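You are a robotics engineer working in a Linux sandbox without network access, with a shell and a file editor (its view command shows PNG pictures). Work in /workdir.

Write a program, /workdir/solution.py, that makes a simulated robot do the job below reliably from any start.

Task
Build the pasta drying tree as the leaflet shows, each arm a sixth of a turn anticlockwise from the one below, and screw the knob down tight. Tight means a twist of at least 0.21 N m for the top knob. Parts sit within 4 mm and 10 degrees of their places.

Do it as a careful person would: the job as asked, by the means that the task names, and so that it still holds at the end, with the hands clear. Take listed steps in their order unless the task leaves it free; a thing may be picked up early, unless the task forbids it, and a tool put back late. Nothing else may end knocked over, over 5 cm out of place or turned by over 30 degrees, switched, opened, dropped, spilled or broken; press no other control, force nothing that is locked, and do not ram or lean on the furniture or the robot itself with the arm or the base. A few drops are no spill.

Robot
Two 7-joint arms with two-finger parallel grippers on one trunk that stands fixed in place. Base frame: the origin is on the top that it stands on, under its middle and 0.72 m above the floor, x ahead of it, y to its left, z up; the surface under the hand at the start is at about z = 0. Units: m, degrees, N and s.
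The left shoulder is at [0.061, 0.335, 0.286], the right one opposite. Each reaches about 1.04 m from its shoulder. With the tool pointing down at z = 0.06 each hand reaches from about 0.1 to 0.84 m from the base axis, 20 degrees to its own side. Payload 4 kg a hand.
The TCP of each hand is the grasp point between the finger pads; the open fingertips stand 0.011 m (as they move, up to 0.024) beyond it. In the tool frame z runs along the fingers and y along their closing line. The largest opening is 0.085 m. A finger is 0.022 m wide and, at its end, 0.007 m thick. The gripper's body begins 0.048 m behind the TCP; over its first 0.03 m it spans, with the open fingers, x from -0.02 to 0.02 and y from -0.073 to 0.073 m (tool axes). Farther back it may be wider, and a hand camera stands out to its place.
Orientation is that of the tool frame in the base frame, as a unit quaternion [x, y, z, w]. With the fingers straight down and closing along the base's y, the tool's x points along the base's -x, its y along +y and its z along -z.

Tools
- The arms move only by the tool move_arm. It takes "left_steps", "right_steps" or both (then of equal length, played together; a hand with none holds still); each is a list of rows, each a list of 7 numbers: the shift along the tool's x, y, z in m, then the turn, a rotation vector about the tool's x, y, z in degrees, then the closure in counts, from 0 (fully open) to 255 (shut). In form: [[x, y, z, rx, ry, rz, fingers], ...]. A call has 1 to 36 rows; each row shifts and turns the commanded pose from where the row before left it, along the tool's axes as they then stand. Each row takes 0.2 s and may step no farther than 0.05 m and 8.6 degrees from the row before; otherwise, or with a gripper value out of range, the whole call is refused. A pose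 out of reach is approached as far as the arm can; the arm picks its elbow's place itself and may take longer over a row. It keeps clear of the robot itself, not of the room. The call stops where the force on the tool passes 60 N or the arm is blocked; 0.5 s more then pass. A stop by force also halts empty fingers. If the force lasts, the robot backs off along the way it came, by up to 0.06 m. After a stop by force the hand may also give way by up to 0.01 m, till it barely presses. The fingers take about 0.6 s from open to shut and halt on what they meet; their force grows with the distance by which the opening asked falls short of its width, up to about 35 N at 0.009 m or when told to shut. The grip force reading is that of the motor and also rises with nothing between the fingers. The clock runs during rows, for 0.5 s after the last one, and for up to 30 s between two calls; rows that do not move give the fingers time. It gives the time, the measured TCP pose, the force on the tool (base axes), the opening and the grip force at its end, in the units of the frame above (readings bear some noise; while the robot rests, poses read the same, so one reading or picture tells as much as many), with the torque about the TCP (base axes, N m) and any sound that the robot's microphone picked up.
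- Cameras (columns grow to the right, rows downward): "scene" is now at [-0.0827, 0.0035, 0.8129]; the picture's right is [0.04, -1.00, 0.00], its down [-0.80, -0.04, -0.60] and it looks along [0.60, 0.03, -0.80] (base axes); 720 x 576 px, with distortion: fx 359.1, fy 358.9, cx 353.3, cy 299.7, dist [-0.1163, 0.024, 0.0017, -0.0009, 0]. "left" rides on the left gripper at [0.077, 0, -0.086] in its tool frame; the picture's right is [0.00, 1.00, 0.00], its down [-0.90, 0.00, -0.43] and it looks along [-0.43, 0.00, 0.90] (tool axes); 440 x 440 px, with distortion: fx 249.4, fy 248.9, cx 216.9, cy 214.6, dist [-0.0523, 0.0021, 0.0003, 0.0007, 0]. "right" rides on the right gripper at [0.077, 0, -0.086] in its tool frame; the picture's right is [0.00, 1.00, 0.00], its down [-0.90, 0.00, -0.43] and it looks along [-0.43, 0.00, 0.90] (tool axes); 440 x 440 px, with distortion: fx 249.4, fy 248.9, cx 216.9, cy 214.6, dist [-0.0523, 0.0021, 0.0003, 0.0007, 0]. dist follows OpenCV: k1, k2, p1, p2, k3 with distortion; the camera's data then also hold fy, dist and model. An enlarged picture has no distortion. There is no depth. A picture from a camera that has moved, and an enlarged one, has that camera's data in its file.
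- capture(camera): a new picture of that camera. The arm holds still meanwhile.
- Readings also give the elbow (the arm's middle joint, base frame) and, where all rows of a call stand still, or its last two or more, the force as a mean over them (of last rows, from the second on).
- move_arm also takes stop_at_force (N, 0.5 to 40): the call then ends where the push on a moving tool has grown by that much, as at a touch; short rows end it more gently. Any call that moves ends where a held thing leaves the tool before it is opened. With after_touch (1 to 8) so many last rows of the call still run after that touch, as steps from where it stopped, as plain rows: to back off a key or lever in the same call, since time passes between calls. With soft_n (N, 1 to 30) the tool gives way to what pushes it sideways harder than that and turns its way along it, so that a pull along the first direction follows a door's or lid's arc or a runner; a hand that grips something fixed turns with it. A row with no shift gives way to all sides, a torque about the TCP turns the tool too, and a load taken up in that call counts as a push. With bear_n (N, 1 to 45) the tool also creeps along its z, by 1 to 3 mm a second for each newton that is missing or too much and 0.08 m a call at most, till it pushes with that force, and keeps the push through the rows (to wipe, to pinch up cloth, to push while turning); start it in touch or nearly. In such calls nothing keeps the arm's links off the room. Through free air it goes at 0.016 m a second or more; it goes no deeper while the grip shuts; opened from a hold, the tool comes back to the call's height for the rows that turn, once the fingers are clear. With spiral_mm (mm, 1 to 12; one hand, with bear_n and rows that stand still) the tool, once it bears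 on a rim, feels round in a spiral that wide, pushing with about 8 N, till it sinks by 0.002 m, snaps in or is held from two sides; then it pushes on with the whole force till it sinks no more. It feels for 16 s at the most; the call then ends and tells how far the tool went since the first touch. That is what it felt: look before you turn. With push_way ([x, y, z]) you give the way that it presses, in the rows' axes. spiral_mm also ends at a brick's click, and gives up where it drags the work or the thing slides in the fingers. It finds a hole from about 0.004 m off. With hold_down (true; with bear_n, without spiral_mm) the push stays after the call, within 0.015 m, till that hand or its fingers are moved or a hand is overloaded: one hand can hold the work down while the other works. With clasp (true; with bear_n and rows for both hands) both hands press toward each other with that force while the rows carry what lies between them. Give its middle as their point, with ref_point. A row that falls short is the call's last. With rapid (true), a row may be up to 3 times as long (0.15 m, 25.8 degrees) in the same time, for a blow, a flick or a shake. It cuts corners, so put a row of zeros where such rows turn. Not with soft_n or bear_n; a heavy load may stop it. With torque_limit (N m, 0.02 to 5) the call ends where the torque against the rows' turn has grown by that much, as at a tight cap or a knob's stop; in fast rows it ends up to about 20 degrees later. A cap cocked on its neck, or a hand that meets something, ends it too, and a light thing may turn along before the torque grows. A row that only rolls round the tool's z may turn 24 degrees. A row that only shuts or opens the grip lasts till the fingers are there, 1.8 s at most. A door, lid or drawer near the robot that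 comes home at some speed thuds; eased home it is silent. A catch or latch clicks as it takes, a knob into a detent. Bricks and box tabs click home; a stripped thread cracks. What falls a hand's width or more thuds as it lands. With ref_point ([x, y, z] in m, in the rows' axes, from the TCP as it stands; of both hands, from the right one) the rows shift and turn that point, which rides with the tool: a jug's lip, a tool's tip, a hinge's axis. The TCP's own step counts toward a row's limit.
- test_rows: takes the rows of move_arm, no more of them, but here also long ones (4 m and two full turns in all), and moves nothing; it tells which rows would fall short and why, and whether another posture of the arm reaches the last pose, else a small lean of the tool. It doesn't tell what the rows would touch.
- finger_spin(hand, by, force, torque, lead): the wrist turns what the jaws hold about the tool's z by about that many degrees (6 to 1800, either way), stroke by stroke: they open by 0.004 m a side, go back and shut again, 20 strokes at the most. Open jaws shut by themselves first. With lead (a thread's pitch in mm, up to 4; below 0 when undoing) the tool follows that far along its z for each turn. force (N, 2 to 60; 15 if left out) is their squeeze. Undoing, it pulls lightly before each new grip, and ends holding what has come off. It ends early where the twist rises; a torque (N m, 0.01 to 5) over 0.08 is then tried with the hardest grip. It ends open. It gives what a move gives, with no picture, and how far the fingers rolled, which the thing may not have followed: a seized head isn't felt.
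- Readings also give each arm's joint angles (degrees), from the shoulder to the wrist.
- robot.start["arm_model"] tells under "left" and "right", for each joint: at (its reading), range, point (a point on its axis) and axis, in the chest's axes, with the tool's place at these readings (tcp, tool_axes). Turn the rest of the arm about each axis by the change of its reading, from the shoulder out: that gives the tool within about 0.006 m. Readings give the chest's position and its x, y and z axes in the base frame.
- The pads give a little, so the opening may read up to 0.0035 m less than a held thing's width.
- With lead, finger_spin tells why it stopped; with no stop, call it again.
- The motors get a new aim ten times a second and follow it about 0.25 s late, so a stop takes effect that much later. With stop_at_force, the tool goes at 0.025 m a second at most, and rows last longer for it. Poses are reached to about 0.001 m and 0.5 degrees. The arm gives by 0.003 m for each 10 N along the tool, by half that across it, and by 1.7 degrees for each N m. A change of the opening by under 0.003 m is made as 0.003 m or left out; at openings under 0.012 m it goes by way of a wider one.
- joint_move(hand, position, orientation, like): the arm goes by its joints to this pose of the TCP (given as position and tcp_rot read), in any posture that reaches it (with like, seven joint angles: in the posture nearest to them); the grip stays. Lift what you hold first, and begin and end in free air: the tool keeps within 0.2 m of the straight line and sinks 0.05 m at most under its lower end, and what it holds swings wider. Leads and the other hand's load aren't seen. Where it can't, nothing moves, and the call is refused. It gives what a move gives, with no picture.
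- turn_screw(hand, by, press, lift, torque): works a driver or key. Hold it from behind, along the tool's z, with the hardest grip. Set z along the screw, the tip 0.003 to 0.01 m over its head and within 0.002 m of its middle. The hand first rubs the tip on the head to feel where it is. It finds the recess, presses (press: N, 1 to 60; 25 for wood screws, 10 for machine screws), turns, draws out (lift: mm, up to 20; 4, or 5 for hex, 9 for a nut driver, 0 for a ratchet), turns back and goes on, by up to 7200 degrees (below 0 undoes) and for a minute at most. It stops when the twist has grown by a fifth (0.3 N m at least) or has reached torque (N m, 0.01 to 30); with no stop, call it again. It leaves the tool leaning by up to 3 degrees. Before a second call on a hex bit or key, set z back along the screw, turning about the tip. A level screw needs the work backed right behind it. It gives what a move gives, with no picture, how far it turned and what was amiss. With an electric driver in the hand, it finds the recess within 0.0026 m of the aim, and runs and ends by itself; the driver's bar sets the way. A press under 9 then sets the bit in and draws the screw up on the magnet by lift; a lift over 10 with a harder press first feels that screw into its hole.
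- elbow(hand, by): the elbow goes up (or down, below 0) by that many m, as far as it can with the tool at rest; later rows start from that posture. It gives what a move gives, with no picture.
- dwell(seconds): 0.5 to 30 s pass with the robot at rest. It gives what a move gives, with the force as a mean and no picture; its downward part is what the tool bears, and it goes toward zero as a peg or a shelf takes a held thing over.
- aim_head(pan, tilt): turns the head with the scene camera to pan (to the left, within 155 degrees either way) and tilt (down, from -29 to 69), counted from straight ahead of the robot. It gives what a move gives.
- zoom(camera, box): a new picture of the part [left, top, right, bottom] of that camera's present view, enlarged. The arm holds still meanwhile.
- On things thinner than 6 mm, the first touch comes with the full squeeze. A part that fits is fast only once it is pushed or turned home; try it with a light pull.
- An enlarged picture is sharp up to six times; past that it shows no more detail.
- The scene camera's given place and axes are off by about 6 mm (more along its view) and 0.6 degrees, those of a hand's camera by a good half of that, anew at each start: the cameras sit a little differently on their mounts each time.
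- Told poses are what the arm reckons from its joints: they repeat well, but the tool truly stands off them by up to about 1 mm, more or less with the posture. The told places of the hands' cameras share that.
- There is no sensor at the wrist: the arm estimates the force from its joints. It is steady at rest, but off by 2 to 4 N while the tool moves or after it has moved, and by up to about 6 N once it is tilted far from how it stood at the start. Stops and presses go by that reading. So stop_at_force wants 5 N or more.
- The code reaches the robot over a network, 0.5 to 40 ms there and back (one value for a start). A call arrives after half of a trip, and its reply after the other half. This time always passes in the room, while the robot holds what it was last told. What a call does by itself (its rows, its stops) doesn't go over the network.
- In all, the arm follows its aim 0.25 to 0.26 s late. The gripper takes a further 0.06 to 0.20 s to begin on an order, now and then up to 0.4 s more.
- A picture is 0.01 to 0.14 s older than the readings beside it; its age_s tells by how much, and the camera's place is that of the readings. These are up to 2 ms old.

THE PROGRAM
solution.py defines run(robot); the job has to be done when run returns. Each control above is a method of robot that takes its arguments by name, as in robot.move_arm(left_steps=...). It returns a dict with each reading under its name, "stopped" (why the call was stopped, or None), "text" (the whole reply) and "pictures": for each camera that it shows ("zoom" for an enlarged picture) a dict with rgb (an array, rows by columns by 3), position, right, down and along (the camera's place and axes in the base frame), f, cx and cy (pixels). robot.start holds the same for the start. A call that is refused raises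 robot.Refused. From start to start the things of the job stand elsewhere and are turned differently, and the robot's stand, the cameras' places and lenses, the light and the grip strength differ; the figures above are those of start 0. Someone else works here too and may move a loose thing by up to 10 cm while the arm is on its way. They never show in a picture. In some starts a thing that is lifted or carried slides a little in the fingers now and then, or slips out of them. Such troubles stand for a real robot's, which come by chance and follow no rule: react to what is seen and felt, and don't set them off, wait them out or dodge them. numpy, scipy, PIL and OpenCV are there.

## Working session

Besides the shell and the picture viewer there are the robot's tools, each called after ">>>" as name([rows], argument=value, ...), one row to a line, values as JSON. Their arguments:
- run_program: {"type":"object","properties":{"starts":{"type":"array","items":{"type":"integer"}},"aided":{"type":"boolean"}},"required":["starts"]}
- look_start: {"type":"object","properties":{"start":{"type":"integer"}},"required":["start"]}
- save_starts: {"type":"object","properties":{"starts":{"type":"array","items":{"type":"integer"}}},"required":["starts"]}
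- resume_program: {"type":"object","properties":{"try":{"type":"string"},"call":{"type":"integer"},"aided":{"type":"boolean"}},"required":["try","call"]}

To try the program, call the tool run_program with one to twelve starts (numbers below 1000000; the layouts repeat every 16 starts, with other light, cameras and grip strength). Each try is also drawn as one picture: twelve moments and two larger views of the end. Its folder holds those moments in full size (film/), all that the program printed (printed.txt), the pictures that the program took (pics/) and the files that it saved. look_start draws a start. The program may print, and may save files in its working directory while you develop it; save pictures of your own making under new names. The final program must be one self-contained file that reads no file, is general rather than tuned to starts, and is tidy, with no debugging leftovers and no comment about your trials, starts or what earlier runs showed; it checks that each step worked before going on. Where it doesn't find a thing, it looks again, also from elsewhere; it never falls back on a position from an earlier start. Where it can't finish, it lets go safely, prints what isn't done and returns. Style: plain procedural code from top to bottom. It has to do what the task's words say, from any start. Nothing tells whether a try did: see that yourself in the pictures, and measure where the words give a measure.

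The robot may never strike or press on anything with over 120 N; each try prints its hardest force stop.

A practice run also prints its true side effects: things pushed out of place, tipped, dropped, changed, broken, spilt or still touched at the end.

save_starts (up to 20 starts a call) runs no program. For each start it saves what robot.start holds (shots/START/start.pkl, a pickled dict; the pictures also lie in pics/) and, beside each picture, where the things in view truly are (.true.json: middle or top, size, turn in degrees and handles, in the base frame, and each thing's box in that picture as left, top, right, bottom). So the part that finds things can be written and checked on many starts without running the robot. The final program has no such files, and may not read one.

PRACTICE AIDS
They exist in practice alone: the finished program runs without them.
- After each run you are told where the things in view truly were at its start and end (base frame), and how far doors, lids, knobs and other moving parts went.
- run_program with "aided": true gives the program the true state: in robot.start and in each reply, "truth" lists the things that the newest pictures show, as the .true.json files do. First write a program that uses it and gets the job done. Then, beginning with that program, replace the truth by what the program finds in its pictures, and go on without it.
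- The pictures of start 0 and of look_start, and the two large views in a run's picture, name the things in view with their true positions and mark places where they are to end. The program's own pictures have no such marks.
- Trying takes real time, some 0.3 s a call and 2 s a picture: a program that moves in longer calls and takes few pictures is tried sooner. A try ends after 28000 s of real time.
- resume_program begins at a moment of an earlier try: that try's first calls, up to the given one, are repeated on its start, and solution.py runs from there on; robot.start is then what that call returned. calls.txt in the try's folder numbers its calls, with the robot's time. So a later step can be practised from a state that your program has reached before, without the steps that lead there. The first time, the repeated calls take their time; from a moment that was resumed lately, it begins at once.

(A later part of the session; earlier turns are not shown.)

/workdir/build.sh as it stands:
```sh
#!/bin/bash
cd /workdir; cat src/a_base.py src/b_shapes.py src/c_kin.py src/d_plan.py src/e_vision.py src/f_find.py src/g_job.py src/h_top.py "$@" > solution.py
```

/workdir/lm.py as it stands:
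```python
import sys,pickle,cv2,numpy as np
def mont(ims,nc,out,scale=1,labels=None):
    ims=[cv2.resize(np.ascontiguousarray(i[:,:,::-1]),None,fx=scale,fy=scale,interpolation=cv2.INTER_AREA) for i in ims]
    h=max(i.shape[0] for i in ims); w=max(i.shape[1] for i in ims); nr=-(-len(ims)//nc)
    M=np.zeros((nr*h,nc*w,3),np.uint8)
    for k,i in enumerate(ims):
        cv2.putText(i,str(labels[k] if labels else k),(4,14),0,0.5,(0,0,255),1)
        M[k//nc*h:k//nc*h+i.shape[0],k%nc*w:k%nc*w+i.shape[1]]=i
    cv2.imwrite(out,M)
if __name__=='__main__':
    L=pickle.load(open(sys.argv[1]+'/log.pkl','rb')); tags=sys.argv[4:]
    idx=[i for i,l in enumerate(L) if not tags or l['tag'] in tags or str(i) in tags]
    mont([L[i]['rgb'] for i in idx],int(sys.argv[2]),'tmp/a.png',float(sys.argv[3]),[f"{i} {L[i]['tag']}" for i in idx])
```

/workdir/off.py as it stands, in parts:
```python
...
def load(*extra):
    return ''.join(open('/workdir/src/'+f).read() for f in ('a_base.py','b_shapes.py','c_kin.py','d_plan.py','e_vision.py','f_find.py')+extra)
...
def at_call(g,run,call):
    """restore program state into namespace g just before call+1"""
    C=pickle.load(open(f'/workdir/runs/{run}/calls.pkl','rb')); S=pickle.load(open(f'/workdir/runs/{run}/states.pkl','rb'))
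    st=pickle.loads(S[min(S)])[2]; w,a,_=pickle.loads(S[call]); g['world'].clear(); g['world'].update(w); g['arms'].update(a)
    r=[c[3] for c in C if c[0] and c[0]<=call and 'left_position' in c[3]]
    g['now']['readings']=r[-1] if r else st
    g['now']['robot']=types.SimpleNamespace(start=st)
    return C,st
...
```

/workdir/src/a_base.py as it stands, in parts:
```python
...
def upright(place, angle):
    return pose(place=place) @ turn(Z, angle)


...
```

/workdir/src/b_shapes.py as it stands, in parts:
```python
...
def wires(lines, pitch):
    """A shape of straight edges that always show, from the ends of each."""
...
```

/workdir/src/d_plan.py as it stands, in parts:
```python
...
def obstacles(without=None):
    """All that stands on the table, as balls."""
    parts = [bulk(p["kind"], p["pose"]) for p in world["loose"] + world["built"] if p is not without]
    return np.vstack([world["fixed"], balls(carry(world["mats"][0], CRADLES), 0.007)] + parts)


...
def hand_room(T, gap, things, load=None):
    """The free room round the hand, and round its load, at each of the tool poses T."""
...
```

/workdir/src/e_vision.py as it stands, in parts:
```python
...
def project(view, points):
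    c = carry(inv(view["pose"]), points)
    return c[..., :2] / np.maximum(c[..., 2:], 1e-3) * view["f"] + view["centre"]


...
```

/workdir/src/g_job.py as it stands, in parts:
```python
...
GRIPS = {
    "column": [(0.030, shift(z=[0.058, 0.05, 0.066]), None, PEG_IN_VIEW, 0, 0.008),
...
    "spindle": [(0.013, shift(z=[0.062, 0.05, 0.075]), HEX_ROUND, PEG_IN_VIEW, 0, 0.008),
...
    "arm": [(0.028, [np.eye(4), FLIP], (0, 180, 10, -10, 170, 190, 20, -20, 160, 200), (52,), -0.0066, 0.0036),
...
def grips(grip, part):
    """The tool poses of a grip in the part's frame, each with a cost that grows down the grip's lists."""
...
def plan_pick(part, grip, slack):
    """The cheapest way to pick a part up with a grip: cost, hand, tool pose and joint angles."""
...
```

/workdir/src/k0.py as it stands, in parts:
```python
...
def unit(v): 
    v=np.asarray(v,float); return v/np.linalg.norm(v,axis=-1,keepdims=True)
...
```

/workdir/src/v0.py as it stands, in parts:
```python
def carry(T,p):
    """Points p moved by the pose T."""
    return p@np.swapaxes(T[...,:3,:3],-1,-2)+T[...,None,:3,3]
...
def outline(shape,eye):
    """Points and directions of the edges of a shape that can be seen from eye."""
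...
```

```bash
cd /workdir && cat > tmp/t.py <<'E'
import sys; sys.path.insert(0,'/workdir')
from off import *
exec(load('g_job.py','h_top.py'))
np.set_printoptions(precision=1,suppress=True,linewidth=200)
L=pickle.load(open('runs/023_start47/log.pkl','rb'))
at_call(globals(),'023_start47',92)
for i in (47,49,50,52,57):
    part=dict(kind='spindle',pose=L[i]['fits'][0]['T'],score=.6); print(i,part['pose'][:3,2:].T*1000)
    for g in GRIPS['spindle']:
        poses,_=grips(g,part['pose']); T=part['pose']@poses; u=(T[:,2,2]<-.5)&(abs(T[:,2,1])<.27)
        print('  ',u.sum(),np.sort(hand_room(T[u],g[0],obstacles(part)[:0]))[::-1][:8]*1000,np.sort(hand_room(T[u],g[0]+.009,obstacles(part)))[::-1][:8]*1000, plan_pick(part,g,.009)[0])
E
python3 tmp/t.py; grep -A4 'INJECT drop' runs/023_start43/trace.txt | cut -c1-110;  grep 'spindle \[' runs/023_start43/trace.txt | cut -c1-110 | head -12; grep -A8 'INJECT drop spindle' runs/023_start46/trace.txt | cut -c1-110
```

```text
47 [[ -98.8 -994.5  -35.1]
 [ 328.7  198.5   13.1]]
   12 [ 2.2  1.8  1.3  0.5  0.1 -0.4 -1.1 -1.5] [ -0.2  -0.9  -1.4  -1.8  -2.   -2.4  -2.9 -16.3] inf
   30 [5.5 5.5 3.6 3.6 3.1 3.1 3.  3. ] [-0.4 -0.4 -0.8 -0.8 -1.  -1.  -1.5 -1.5] inf
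49 [[ -99.  -994.1  -43.1]
 [ 335.   196.3   13.3]]
   12 [-0.1 -0.6 -1.2 -1.7 -2.3 -2.8 -3.3 -3.8] [-0.7 -1.2 -1.7 -2.3 -2.8 -3.4 -3.9 -4.4] inf
   30 [3.4 3.4 1.7 1.7 0.9 0.9 0.5 0.5] [ 2.9  2.9  1.1  1.1  0.3  0.3 -0.1 -0.1] 4.478619519173044
50 [[ -99.7 -993.8  -48.7]
 [ 333.6  197.8   13.6]]
   12 [ 2.2  1.6  1.   0.6 -0.  -0.7 -1.  -1.6] [ -0.4  -0.8  -1.3  -1.8  -2.   -2.3  -3.  -11.1] inf
   30 [5.9 5.9 4.3 4.3 3.4 3.4 2.6 2.6] [-0.1 -0.1 -0.6 -0.6 -1.2 -1.2 -1.8 -1.8] inf
52 [[ -99.3 -994.   -46.1]
 [ 332.4  197.    13.3]]
   12 [ 2.   1.4  0.8  0.3 -0.2 -0.8 -1.3 -1.8] [ -0.6  -1.   -1.6  -2.   -2.2  -2.6  -3.2 -10.6] inf
   30 [5.6 5.6 3.9 3.9 3.1 3.1 2.5 2.5] [-0.1 -0.1 -0.7 -0.7 -1.3 -1.3 -1.8 -1.8] inf
57 [[ -97.1 -994.2  -46.4]
 [ 332.9  197.5   13.4]]
   12 [ 2.1  1.5  0.9  0.4 -0.2 -0.8 -1.2 -1.7] [ -0.5  -0.9  -1.5  -1.9  -2.1  -2.5  -3.1 -10.3] inf
   30 [5.7 5.7 4.  4.  3.2 3.2 2.6 2.6] [-0.  -0.  -0.7 -0.7 -1.2 -1.2 -1.8 -1.8] inf
[92 101] INJECT drop spindle [-0.07  0.08  0.24]
[93 101] SOUND heard: thud []
[94 104] !! travel injected slip
[99 112] hover right [0.39 0.05 0.  ]
[101 112] identify #44 0.34 arm [559.4 -92.9  30. ] lean 35.3 head 149.3
[16 5] identify #11 0.57 spindle [536.8 263.1  22.9] lean 89.9 head -89.8
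[83 88] identify #41 0.66 spindle [536.3 257.3  22.9] lean 89.8 head -99.1
[92 101] INJECT drop spindle [-0.07  0.08  0.24]
[126 147] identify #63 0.32 spindle [ 345.3 -628.2   13.1] lean 92.3 head -94.2
[127 147] identify #64 0.32 spindle [ 185.2 -544.8   13.4] lean 92.5 head -18.0
[159 194] identify #87 0.26 spindle [ 491.6 -121.8   29.9] lean 89.9 head -153.6
[192 237] identify #111 0.34 spindle [ 118.  -211.6   13.2] lean 92.6 head 91.7
[210 271] identify #120 0.30 spindle [84.3 30.3 13.7] lean 92.8 head -1.1
[267 356] identify #157 0.43 spindle [414.8 -55.   31.9] lean 88.9 head 89.3
[330 469] identify #190 0.44 spindle [522.1 -12.6  49.4] lean 105.5 head -127.8
[331 469] identify #191 0.46 spindle [-119.2 -418.4   13.1] lean 92.5 head -173.8
[353 503] identify #207 0.28 spindle [ 594.2 -116.1   13.2] lean 80.2 head -165.7
[151 179] INJECT drop spindle [-0.01  0.01  0.27]
[152 179] SOUND heard: thud []
[153 181] !! travel injected slip
[158 192] hover right [0.51 0.13 0.  ]
[160 192] identify #61 0.60 spindle [460.   85.4  13.4] lean 92.5 head -35.8
[160 192] survey done
[163 197] identify #62 0.66 spindle [458.5  86.1  13.1] lean 92.5 head -33.7
[167 202] close_on right spindle grip 1 gap 0.0137 toolz [ 0.02  0.04 -1.  ] F [1.3, 0.2, 1.3]
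[174 214] check_load #63 right 0.86 [-15.8  10.   19.3] lean 91.6 head 177.5
```

```bash
cd /workdir && python3 - <<'E'
from off import *
exec(load('g_job.py','h_top.py'))
for run in sorted(glob.glob('runs/019*')+glob.glob('runs/02[23]*')):
    try: S=pickle.load(open(run+'/states.pkl','rb'))
    except: continue
    w,a,_=pickle.loads(S[sorted(S)[40]]); n=int(run.split('start')[1])%16
    T=[]
    for f in glob.glob(f'shots/{n}/**/*.true.json',recursive=True):
        d=json.load(open(f)); d=d['things'] if isinstance(d,dict) else d
        T+=[t for t in d if 'leaflet' in t['name']]
    if not T: continue
    B=w['fixed'][w['fixed'][:,3]==.028]; B=B[B[:,2]==0]; y=unit((B[-1]-B[0])[:3]); x=np.cross(y,Z); c=B[:,:3].mean(0)-.085*x
    print(n,((c-T[0]['centre'])[:2]*1000).round(),round(np.degrees(np.arctan2(y[1],y[0]))-T[0]['yaw']),T[0]['size'],end=' | ')
E
ls shots | head -3; ls tmp/*.pkl
```

```text
14 [7. 5.] -1 [0.42, 0.193, 0.265] | 15 [13. 19.] 1 [0.42, 0.193, 0.265] | 0
1
10
tmp/carry.pkl
tmp/ident_res.pkl
tmp/rows.pkl
```

```bash
cd /workdir && cat > tmp/t.py <<'E'
import sys; sys.path.insert(0,'/workdir')
from off import *
exec(load('g_job.py','h_top.py'))
from lm import mont
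TR={'022_start35':(.213,.032,93),'023_start44':(.184,.031,97),'022_start42':(.191,.038,92),'023_start43':(.18,-.004,91),'023_start47':(.182,.004,92)}
for run,t in TR.items():
    S=pickle.load(open('runs/'+run+'/states.pkl','rb')); w,a,_=pickle.loads(S[sorted(S)[40]])
    B=w['fixed'][w['fixed'][:,3]==.028]; B=B[B[:,2]==0]; y=unit((B[-1]-B[0])[:3]); x=np.cross(y,Z); c=B[:,:3].mean(0)-.085*x
    print(run,((c[:2]-t[:2])*1000).round(),round(np.degrees(np.arctan2(y[1],y[0]))-t[2]))
L=pickle.load(open('runs/023_start47/log.pkl','rb')); ims=[]
T=upright((.182,.004,0),2)
sh=wires([[(96.5,-210,2),(96.5,210,2)]]+[[(96.5,y,2),(-55,y,265)] for y in (-210,210)],4)
for i in (46,48,51,53,55,58):
    im=L[i]['rgb'].copy(); p=outline(L[i],sh,T)[0]
    for u in project(L[i],carry(T,p)): cv2.circle(im,tuple(np.round(u).astype(int)),1,(255,0,0),-1)
    ims.append(im)
mont(ims,3,'tmp/a.png',1.0,[str(i) for i in range(6)])
E
python3 tmp/t.py
```

```text
022_start35 [-1.  0.] 0
023_start44 [-4. 25.] 2
022_start42 [13. 10.] 1
023_start43 [  0. -12.] -1
023_start47 [14. 20.] 1
```

View /workdir/tmp/a.png

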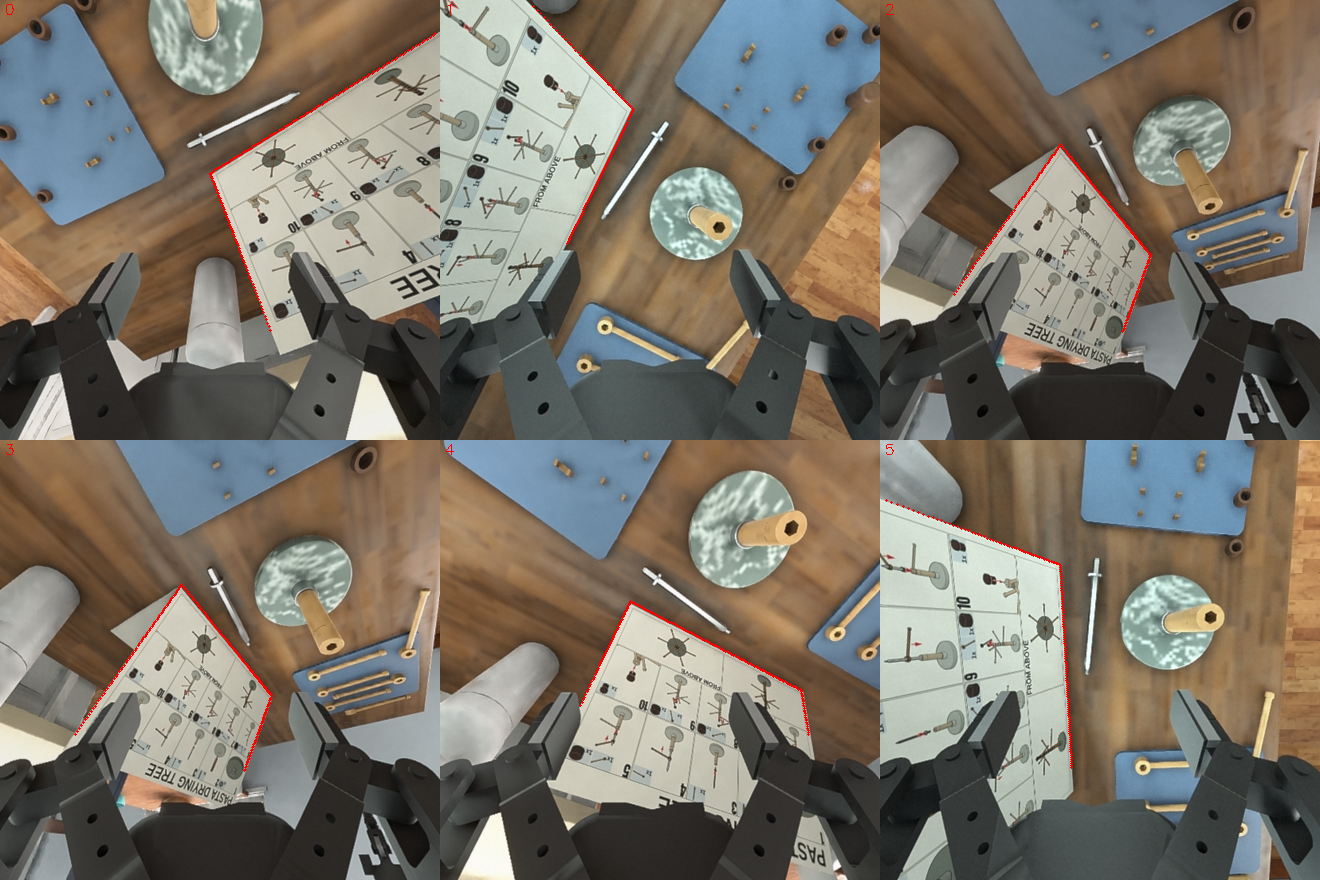

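```bash
cd /workdir && ./build.sh && wc -l solution.py src/*.py && cat src/g_job.py
```

```text
  1866 solution.py
    88 src/a_base.py
   113 src/b_shapes.py
   141 src/c_kin.py
    60 src/d0.py
   308 src/d_plan.py
    52 src/dev.py
    44 src/dev2.py
    24 src/dev3.py
    13 src/e1.py
    56 src/e2.py
    20 src/e3.py
    45 src/e4.py
    22 src/e5.py
     9 src/e6.py
    19 src/e7.py
    16 src/e8.py
    52 src/e9.py
   183 src/e_vision.py
   376 src/f_find.py
   471 src/g_job.py
   186 src/h_top.py
    53 src/k0.py
    78 src/v0.py
  4295 total
# ---------------------------------------------------------------- gripping

ROD = turn(Y, 90)
ALL_ROUND = np.arange(0, 360, 15)
SIDEWAYS = (-105, -90, -75, 75, 90, 105)
HEX_ROUND = np.arange(0, 360, 30)
PEG_IN_VIEW = (-78, -66, -88, -55)
# A grip: its width; the sections that it may close on; its azimuths (None for any) and tilts from the
# section's axis; where the section's middle lies on the pads, across them and back from their tips.
# A part's first grip is the one to fit it with: the camera sees part and seat together and the hand
# stays clear of the tree. The others serve to pick it up and pass it to the other hand.
GRIPS = {
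    "column": [(0.030, shift(z=[0.058, 0.05, 0.066]), None, PEG_IN_VIEW, 0, 0.008),
               (0.030, shift(z=[0.1, 0.015, 0.06]), None, SIDEWAYS, 0, 0.008)],
    "spindle": [(0.013, shift(z=[0.062, 0.05, 0.075]), HEX_ROUND, PEG_IN_VIEW, 0, 0.008),
                (0.013, shift(z=[0.11, 0.09, 0.14, 0.152, 0.022]), HEX_ROUND, SIDEWAYS, 0, 0.006)],
    "arm": [(0.028, [np.eye(4), FLIP], (0, 180, 10, -10, 170, 190, 20, -20, 160, 200), (52,), -0.0066, 0.0036),
            (0.010, ROD @ shift(z=[0.1, 0.085, 0.125, 0.06]), None, SIDEWAYS, 0, 0.0048),
            (0.028, shift(z=[0.004]), (0, 180, 20, -20, 160, 200), (0,), 0, 0.0022)],
    "ring": [(0.025, [np.eye(4), FLIP], None, (52,), -0.0066, 0.0036),
             (0.025, [np.eye(4)], None, (0, 180, 20, -20, 160, -160, 90, -90, 60, -60, 120, -120), 0, 0.005),
             (0.025, shift(z=[0.004]), None, (0,), 0, 0.0022)],
    "knob": [(0.032, shift(z=[0.013, 0.02, 0.029]), None, (0,), 0, 0.007),
             (0.032, shift(z=[0.03]), None, (90, -90, 65, -65, 115, -115), 0, 0.007),
             (0.025, shift(z=[0.006]), None, (180, 160, -160, 90, -90, 115, -115), 0, 0.007)],
}
SLACKS = (0.016, 0.009)    # how much wider than a part the fingers come up to it
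BACK = shift(z=-0.08)      # from here the camera looks at a part before the hand moves in
ABOVE_KNOB = shift(z=-0.022)


def paths_of(*poses):
    return np.stack(np.broadcast_arrays(*poses), -3).reshape(-1, len(poses), 4, 4)


def grips(grip, part):
    """The tool poses of a grip in the part's frame, each with a cost that grows down the grip's lists."""
    width, sections, azimuths, tilts, across, back = grip
    poses, costs = [], []
    for k, section in enumerate(sections):
        up = (part @ section)[2]
        turns = np.degrees(np.arctan2(up[1], up[0])) + ALL_ROUND if azimuths is None else np.array(azimuths)
        azimuth, rank = grid(turns, np.arange(len(tilts)))
        poses.append(section @ pointing(azimuth, np.array(tilts)[rank]) @ shift(-across, 0, back - fingertip(width)))
        costs.append(0.2 * k + 0.15 * rank)
    return np.concatenate(poses), np.concatenate(costs)


def regrip(grip, part, wanted):
    """The grip's tool pose, for the part where it is now, that is most like the pose wanted."""
    kind_of_turn = grip[2]
    poses = grips((*grip[:2], np.arange(0, 360, 1) if kind_of_turn is None else kind_of_turn, *grip[3:]), part)[0]
    tools = part @ poses
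    unlike = norm((tools - wanted)[:, :3, :3], axis=(1, 2)) + 10 * norm((tools - wanted)[:, :3, 3], axis=1)
    return tools[unlike.argmin()]


def next_seat():
    """The pose in which the next part ends, but for its turn about the axis."""
    return world["built"][0]["pose"] @ shift(z=STEPS[len(world["built"]) - 1][1])


def spindle_tip():
    return world["built"][0]["pose"][2, 3] + 0.290


def right_way_up(kind, held):
    """Rings and arms are alike on both faces; the face toward the hand is taken as their top."""
    return held @ FLIP if kind in ("ring", "arm") and held[2, 2] > 0 else held


def fitting_path(kind, held, goal):
    """The tool's poses for fitting a part: looking at the seat, over it, half way, seated, drawn back."""
    seated = goal @ inv(held)
    if kind in ("column", "spindle"):
        rise, aside = 0.03, shift(z=0.008)
    else:
        rise = spindle_tip() - goal[..., 2, 3] + (0.004 if kind == "knob" else 0.011)
        ahead = unit(seated[..., :3, 0] * [1, 1, 0])
        side = goal[..., :3, 1] if kind == "arm" else np.cross(Z, ahead)
        side = side * np.where((side * ahead).sum(-1, keepdims=True) < 0, -1, 1)
        aside = pose(place=0.008 * Z - 0.035 * ahead - (0 if kind == "knob" else 0.024) * side)
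    over = shift(z=rise) @ seated
    drawn_back = seated @ (ABOVE_KNOB if kind == "knob" else shift(z=-0.07))
    return paths_of(aside @ over, over, shift(z=rise / 2) @ seated, seated, drawn_back)


def plan_fitting(hand, kind, held, things, start=None):
    """The cheapest way for a hand to fit a part held like this: cost, goal and joint angles."""
    held = right_way_up(kind, held)
    spins = ALL_ROUND if kind in ("ring", "knob") else np.arange(0, 360, 60)
    lower_arms = [p for p in world["built"] if p["kind"] == "arm"]
    if kind == "arm" and lower_arms:
        spins = np.array([heading(lower_arms[-1]["pose"]) + 60 - heading(next_seat())])
    goals = next_seat() @ turn(Z, spins)
    q, cost = options(hand, fitting_path(kind, held, goals), WIDTH[kind] + SLACKS[1], things, 0.001, start=start)
    return cost.min(), goals[cost.argmin()], q[cost.argmin()]


def fits_from(kind, held):
    """Whether a part sits in the fingers nearly enough as the fitting grip has it."""
    T = inv(right_way_up(kind, held))
    tilt = np.degrees(np.arctan2(T[2, 0], -T[2, 2]))
    if abs(T[2, 1]) > 0.2:
        return False
    if kind in ("column", "spindle"):
        return -95 < tilt < -45 and 0.035 < T[2, 3] < 0.1
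    if kind == "knob":
        return abs(tilt) < 6 and norm(held[:2, 3]) < 0.005
    return 46 < tilt < 75 and norm(held[:3, 3] - [-0.005, 0, 0.02]) < 0.009


def onward_costs(hand, kind, poses, things):
    """For tool poses in a part's frame, the cost of fitting the part with that grip."""
    known, costs = {}, []
    for T in poses:
        held = right_way_up(kind, inv(T))
        key = tuple(np.round(inv(held)[2] if kind in ("ring", "knob") else held.ravel(), 3))
        if key not in known:
            known[key] = plan_fitting(hand, kind, held, things)[0]
        costs.append(known[key])
    return np.array(costs)


def plan_pick(part, grip, slack):
    """The cheapest way to pick a part up with a grip: cost, hand, tool pose and joint angles."""
    kind, things = part["kind"], obstacles(part)
    poses, extra = grips(grip, part["pose"])
    tools = part["pose"] @ poses
    usable = (tools[:, 2, 2] < -0.5) & (abs(tools[:, 2, 1]) < 0.27)
    usable[usable] = hand_room(tools[usable], grip[0], things[:0]) > 0
    poses, tools, extra = poses[usable], tools[usable], extra[usable] + 25 * tools[usable, 2, 1] ** 2
    for T in world["misses"]:
        extra += 5 * np.exp(-norm((tools - T)[:, :3, :3], axis=(1, 2)) ** 2 - (norm((tools - T)[:, :3, 3], axis=1) / 0.03) ** 2)
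    best = (np.inf,)
    for hand in HANDS if usable.any() else ():
        q, cost = options(hand, paths_of(tools @ BACK, tools, shift(z=0.09) @ tools), grip[0] + slack, things,
                          0.0005, start=joints(hand))
        cost += extra
        some = np.argsort(cost)[:min(np.isfinite(cost).sum(), 8)]
        if grip is GRIPS[kind][0]:
            cost[some] += onward_costs(hand, kind, poses[some], things)
        elif (hand == "left") != (kind == "ring"):
            cost[some] += 3
        for i in some:
            if cost[i] < best[0]:
                best = (cost[i], hand, tools[i], q[i])
    return best


def close_on(hand, kind, part, grip, target):
    """Moves the open hand in on a part and shuts it."""
    ready, gap = tool(hand), arms[hand]["asked"]
    settle(hand, target @ shift(z=-0.025))
    glide(hand, target, stop_at_force=10)
    if apart(tool(hand), target)[0] > 0.004:
        glide(hand, ready)
        raise Setback(f"the fingers ran into something at the {kind}")
    set_fingers(hand, SHUT)
    if not max(grip[0] - 0.009, 0.005) < opening(hand) < grip[0] + 0.004:
        set_fingers(hand, max(gap, opening(hand) + 0.004))
        glide(hand, ready)
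        raise Setback(f"the fingers did not close on the {kind}")
    arms[hand]["load"] = dict(kind=kind, held=inv(tool(hand)) @ part, gap=opening(hand))


def let_go(hand, slack=SLACKS[0], back=0.07):
    set_fingers(hand, max(opening(hand), arms[hand]["load"]["gap"]) + slack)
    arms[hand]["load"] = None
    glide(hand, tool(hand) @ shift(z=-back), step=0.02)


def holds(hand):
    return opening(hand) > max(arms[hand]["load"]["gap"] - 0.005, 0.004)


def check_load(hand, view=None):
    """Measures how the part sits in the fingers; gives the score of that."""
    load = arms[hand]["load"]
    kind, expected = load["kind"], tool(hand) @ load["held"]
    if opening(hand) < 0.004:
        raise Setback(f"the {kind} has slipped out of the fingers")
    pads = tool(hand) @ shift(z=0.018)
    view = view or close_up(hand, (pads[:3, 3] + expected[:3, 3]) / 2, 0.05)
    spins = (0, -12, 12, 25) if kind in ("column", "spindle") else (0,)
    found, score = search(view, SHAPES[kind], expected @ turn(Z, spins), 0.005, FREE)
    if score < 0.55:
        swung = pads @ turn(Y, np.arange(-42, 43, 6)) @ inv(pads) @ expected
        found, score = max((found, score), search(view, SHAPES[kind], swung, 0.02, FREE), key=lambda f: f[1])
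    if score > 0.35:
        load["held"] = inv(tool(hand)) @ found
    return score


def look_again(hand, part, target):
    """Measures anew, from close by, how a part lies that a hand is about to pick up."""
    kind, T = part["kind"], part["pose"]
    middle = T @ MIDDLES[kind]
    if kind in LONG:
        view = close_up(hand, (middle[:3, 3] + target[:3, 3]) / 2, 0.09)
        candidates = [(kind, middle @ turn(X, [0, -20, 20]) @ inv(MIDDLES[kind]))]
    else:
        view = close_up(hand, middle[:3, 3], 0.045)
        candidates = [(kind, T[None])] + resting_at(shift(*middle[:2, 3]), [kind])
    score, _, T = identify(view, candidates, 0.012)
    if score < min(0.42, 0.75 * part["score"]):
        raise Setback(f"the {kind} is not where it was")
    part["pose"] = T


def pick(kind):
    """Picks up a part of this kind, if it can with the grip that fits it; tells by which hand."""
    parts = sorted((p for p in world["loose"] if p["kind"] == kind),
                   key=lambda p: (misses(p), norm(p["pose"][:2, 3] - next_seat()[:2, 3])))
    choices = [(part, grip, slack) for part in parts for grip in GRIPS[kind] for slack in SLACKS]
    plans = ((choice, plan_pick(*choice)) for choice in choices)
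    choice, plan = next(((c, p) for c, p in plans if p[0] < 25), (None, None))
    if not plan:
        for part in parts:
            doubt(part["pose"][:3, 3])
        raise Setback(f"no {kind} is within reach" if parts else f"no {kind} is to be found")
    (part, grip, slack), (_, hand, planned, q) = choice, plan
    set_fingers(hand, grip[0] + slack)
    before = part["pose"]
    try:
        travel(hand, planned @ BACK, q)
        look_again(hand, part, planned)
        target = regrip(grip, part["pose"], pose(place=(part["pose"] - before)[:3, 3]) @ planned)
        if hand_room(target[None], opening(hand), obstacles(part))[0] > -0.0015 and apart(target, planned)[1] < 20:
            close_on(hand, kind, part["pose"], grip, target)
            world["loose"] = [p for p in world["loose"] if p is not part]
            settle(hand, shift(z=0.09) @ tool(hand))
    except Setback:
        world["misses"].append(planned)
        doubt(planned[:3, 3])
        raise
    if not arms[hand]["load"]:
        raise Setback(f"the {kind} lies otherwise than it seemed")
    if grip is GRIPS[kind][0]:
        check_load(hand)
    return hand


def put_down(hand):
    """Lays what a hand holds on a free spot of the table, turned so that it lies as low as it can."""
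    kind, held, body = arms[hand]["load"]["kind"], arms[hand]["load"]["held"], load_of(hand)
    x, y, azimuth, tilt = grid(np.arange(-0.15, 0.11, 0.05), np.arange(-0.5, 0.51, 0.05), np.arange(0, 360, 45),
                               np.arange(-60, 61, 4))
    tools = pose(place=world["middle"] + np.column_stack([x, y, 0 * x])) @ pointing(azimuth, tilt)
    tools = tools[norm(tools[:, :2, 3] - tool(hand)[:2, 3], axis=1) < 0.35]
    points = carry(tools, body[:, :3])
    under = support(points, -0.015)
    gaps = (points[..., 2] - body[:, 3] - under).min(1)
    costs = 500 * ((points[..., 2] - under).mean(1) - gaps) + 1000 * np.ptp(under, axis=1)
    tools, things = shift(z=-gaps) @ tools, np.vstack([obstacles(), body_of(OTHER[hand])])
    for some in np.array_split(np.argsort(costs)[:4000], 40):
        free = hand_room(shift(z=0.03) @ tools[some], opening(hand), things + [0, 0, 0.03, 0], body) > 0.025
        paths = paths_of(shift(z=0.08) @ tools[some], shift(z=0.003) @ tools[some], tools[some] @ BACK)[free]
        q, cost = options(hand, paths, opening(hand) + SLACKS[0], things, 0.0, start=joints(hand)) if free.any() else (0, [np.inf])
        if np.isfinite(min(cost)):
            path = paths[np.argmin(cost)]
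            travel(hand, path[0], q[np.argmin(cost)])
            glide(hand, shift(z=-0.006) @ path[1], step=0.01, stop_at_force=7)
            let_go(hand)
            doubt(path[1, :3, 3])
            return
    raise Setback(f"there is no free spot for the {kind}")


def shell_of(hand, slack=0.0):
    """A hand as it stands now, as close-set balls."""
    shell = hand_balls(opening(hand) + slack, 0.004)
    return balls(carry(tool(hand), shell[:, :3]), shell[:, 3])


def plan_meeting(giver, grip):
    """Where the other hand can take the giver's part: cost, both tool poses and both sets of joint angles."""
    taker, load = OTHER[giver], arms[giver]["load"]
    kind, holding = load["kind"], inv(load["held"])
    poses, extra = grips(grip, tool(giver) @ load["held"])
    room = hand_room(shift(z=1) @ tool(giver) @ load["held"] @ poses, grip[0] + SLACKS[1], shell_of(giver, SLACKS[1]) + [0, 0, 1, 0])
    poses, extra = poses[room > 0.003], (extra + 100 * np.maximum(0.02 - room, 0))[room > 0.003]
    if grip is GRIPS[kind][0]:
        extra += onward_costs(taker, kind, poses, obstacles())
    poses, extra = poses[np.isfinite(extra)], extra[np.isfinite(extra)]
    if not len(poses):
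        return (np.inf,)
    count = 6000
    which = dice.integers(len(poses), size=count)
    places = world["middle"] * [1, 1, 0] + dice.uniform([-0.2, -0.4, 0.08], [0.12, 0.4, 0.35], (count, 3))
    parts = pose(Rotation.from_quat(dice.normal(size=(count, 4))).as_matrix(), places)
    gives, takes = parts @ holding, parts @ poses[which]
    paths = {giver: paths_of(gives, gives @ BACK), taker: paths_of(takes @ BACK, takes)}
    cramped = np.maximum(0.2 - cdist(places[:, :2], world["fixed"][:, :2]).min(1), 0)
    cost = extra[which] + exposure(places) + 30 * cramped + 1.5 * (gives[:, 2, 2] + takes[:, 2, 2])
    some = np.flatnonzero((gives[:, 2, 2] < 0.3) & (takes[:, 2, 2] < 0.3))
    for hand in HANDS:
        q, awkward = postures(hand, paths[hand][some])
        cost[some] += (awkward + abs(q[:, :, 0] - joints(hand)).max(-1) / 70).min(1)
        some = some[np.isfinite(cost[some])]
    things = obstacles()
    for i in some[np.argsort(cost[some])][:200]:
        give, clear = options(giver, paths[giver][[i]], opening(giver), things, 0.04, load_of(giver), joints(giver))
        if np.isfinite(clear[0]):
            links = balls(link_points(forward(giver, give[0, 0])[1]), LINK_RADII)
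            take, clear = options(taker, paths[taker][[i]], grip[0], np.vstack([things, links]), 0.04, None, joints(taker))
            if np.isfinite(clear[0]):
                return cost[i], gives[i], takes[i], give[0], take[0]
    return (np.inf,)


def hand_over(giver):
    """Passes a part to the other hand, if it can into the grip that fits it; tells that hand."""
    taker, kind = OTHER[giver], arms[giver]["load"]["kind"]
    for grip in GRIPS[kind]:
        plan = plan_meeting(giver, grip)
        if np.isfinite(plan[0]):
            break
    else:
        raise Setback(f"the hands can't meet to pass the {kind}")
    _, gives, takes, giver_joints, taker_joints = plan
    wanted = inv(gives) @ takes
    travel(giver, gives, giver_joints)
    set_fingers(taker, grip[0] + SLACKS[0])
    travel(taker, tool(giver) @ wanted @ BACK, taker_joints)
    target, reach = tool(giver) @ wanted, 0.09 if kind in LONG else 0.045
    if check_load(giver, close_up(taker, (2 * target[:3, 3] + tool(giver)[:3, 3]) / 3, reach)) < 0.35:
        raise Setback(f"the {kind} can't be made out in the other hand")
    part = tool(giver) @ arms[giver]["load"]["held"]
    found = regrip(grip, part, target)
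    distance, angle = apart(found, target)
    if distance > 0.025 or angle > 20 or hand_room(found[None], opening(taker), shell_of(giver))[0] < 0:
        raise Setback(f"the {kind} has shifted in the fingers")
    close_on(taker, kind, part, grip, found)
    let_go(giver)
    check_load(taker)
    return taker


# ---------------------------------------------------------------- fitting

def move_tree(change):
    for part in world["built"]:
        part["pose"] = change @ part["pose"]


def sight_seat(hand, kind, goal):
    """Sees the held part and its seat in one picture; gives the goal as corrected by it, and the pose to aim at."""
    below, held = world["built"][-1], tool(hand) @ arms[hand]["load"]["held"]
    if kind in ("column", "spindle"):
        view = close_up(hand, held[:3, 3] - 0.012 * Z, 0.042)
        seen, score = search(view, SHAPES[below["kind"]], below["pose"][None], 0.01, (0.003, 0.0015, 0.7, 4))
        mouth = carry(seen, np.array([[0, 0, 0.115 * (kind == "spindle")]]))[0]
    else:
        spindle = world["built"][2]["pose"]
        view = close_up(hand, (held[:3, 3] + carry(spindle, 0.165 * Z[None])[0]) / 2, 0.045)
        seen, score = search(view, SHAPES["tip"], spindle[None], 0.012, (0.004, 0.0007, 0.5, 3))
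        mouth = carry(seen, 0.17 * Z[None])[0]
    if score < 0.35:
        world["tree in doubt"] = True
        raise Setback(f"the seat of the {kind} can't be made out")
    if check_load(hand, view) < 0.35 or not fits_from(kind, arms[hand]["load"]["held"]):
        raise Setback(f"the {kind} has shifted in the fingers")
    spin = wrap(heading(seen) - heading(goal), 60) * (kind not in ("ring", "knob"))
    found = upright([*mouth[:2], goal[2, 3]], heading(goal) + spin * (kind == "column"))
    move_tree(found @ inv(goal))
    return found, found @ turn(Z, spin / 2 * (kind != "column"))


def lower(hand, aim):
    """Lowers the held part to its seat; tells how high over the seat it came to rest."""
    held = arms[hand]["load"]["held"]
    for height in (max((tool(hand) @ held)[2, 3] - aim[2, 3] - 0.03, 0), -0.002):
        if not holds(hand) or glide(hand, shift(z=height) @ aim @ inv(held), step=0.005, stop_at_force=9):
            break
    return (tool(hand) @ held)[2, 3] - aim[2, 3]


def darker_than_below(view, T):
    """Whether the wall of a ring at T is darker than that of the hub under it, which has much the same outline."""
    eye = (inv(T) @ view["pose"])[:3, 3]
    angle, height = grid(np.degrees(np.arctan2(eye[1], eye[0])) + np.arange(-40, 41, 10), [-0.003, 0, 0.003])
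    walls = [(T @ turn(Z, angle) @ shift(radius, 0, height - drop))[:, :3, 3] for radius, drop in ((0.0125, 0), (0.014, 0.014))]
    ring, hub = (np.median(sample(view["smooth"], project(view, wall)[None])[..., 1]) for wall in walls)
    return ring < 0.72 * hub


def look_on_tree(hand, kind, aim, heights):
    """Looks for a part on the tree, at these heights over its seat; gives its pose or None."""
    view = close_up(hand, aim[:3, 3] + np.mean(heights) * Z, 0.04 + np.ptp(heights) / 2)
    outer = [s for s in SHAPES[kind] if not s["hole"] and "peg" not in s]
    fits = [search(v, outer, shift(z=heights) @ aim, radius, (0.002, 0.003, 5, 8))
            for v in (view, halved(view)) for radius in (0.002, 0.007)]
    for found, score in sorted(fits, key=lambda f: -f[1]):
        near = norm(found[:2, 3] - aim[:2, 3]) < 0.01
        if near and score > 0.5 and (kind != "ring" or found[2, 3] > aim[2, 3] + 0.006 or darker_than_below(view, found)):
            return found
    return None


def confirm_last():
    """Looks at the tree from both sides for the part fitted last; takes it off the list if it is not there."""
    kind, seat = world["built"][-1]["kind"], world["built"][-1]["pose"]
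    for side in (1, -1):
        try:
            hand = hover(seat[:3, 3], 0.12, (50, 35, 65), side * np.arange(30, 151, 30))
        except Setback:
            continue
        found = look_on_tree(hand, kind, seat, np.array([0, 0.003, 0.006]))
        if found is not None and found[2, 3] - seat[2, 3] < 0.008:
            return
    world["built"].pop()
    doubt(seat[:3, 3])
    raise Setback(f"the {kind} is not on its seat")


def fit_part(hand, goal, q):
    """Puts the held part on its seat and lets go of it, but for the knob; gives its pose and whether it is seen there."""
    load = arms[hand]["load"]
    kind = load["kind"]
    load["held"] = right_way_up(kind, load["held"])
    travel(hand, fitting_path(kind, load["held"], goal)[0, 0], q)
    goal, aim = sight_seat(hand, kind, goal)
    _, over, _, seated, drawn_back = fitting_path(kind, load["held"], aim)[0]
    rise = over[2, 3] - seated[2, 3]
    try:
        settle(hand, over)
    except Setback:
        if holds(hand):
            raise
    for _ in range(3):
        rest = lower(hand, aim)
        if holds(hand) and rest > max(rise - 0.027, 0.008):
            glide(hand, over, step=0.01)
            raise Setback(f"the {kind} does not go on")
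        if holds(hand) and kind == "knob":
            return goal, True
        let_go(hand, SLACKS[1], norm(drawn_back[:3, 3] - seated[:3, 3]))
        found = look_on_tree(hand, kind, aim, np.arange(max(rest, 0), max(rest - 0.04, -0.001), -0.006))
        if found is None:
            glide(hand, drawn_back)
            found = look_on_tree(hand, kind, aim, np.arange(0, np.clip(rest, 0.001, 0.05), 0.006))
        if found is None:
            break
        if found[2, 3] - goal[2, 3] < 0.006 and kind != "knob":
            return goal, True
        target = regrip(GRIPS[kind][0], found, shift(z=found[2, 3] - goal[2, 3]) @ seated)
        glide(hand, target @ inv(seated) @ drawn_back)
        close_on(hand, kind, found, GRIPS[kind][0], target)
    if arms[hand]["load"]:
        glide(hand, over, step=0.01)
        raise Setback(f"the {kind} does not go down to its seat")
    return goal, False


def add_next_part():
    """Gets the next part into the grip that fits it, and fits it."""
    kind = STEPS[len(world["built"]) - 1][0]
    hand = next((h for h in HANDS if arms[h]["load"]), None) or pick(kind)
    for _ in range(4):
        held = arms[hand]["load"]["held"]
        if fits_from(kind, held):
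            cost, goal, q = plan_fitting(hand, kind, held, obstacles(), joints(hand))
            if np.isfinite(cost):
                goal, seen = fit_part(hand, goal, q)
                world["built"].append(dict(kind=kind, pose=goal))
                return None if seen else confirm_last()
        hand = hand_over(hand)
    raise Setback(f"neither hand can fit the {kind}")
```

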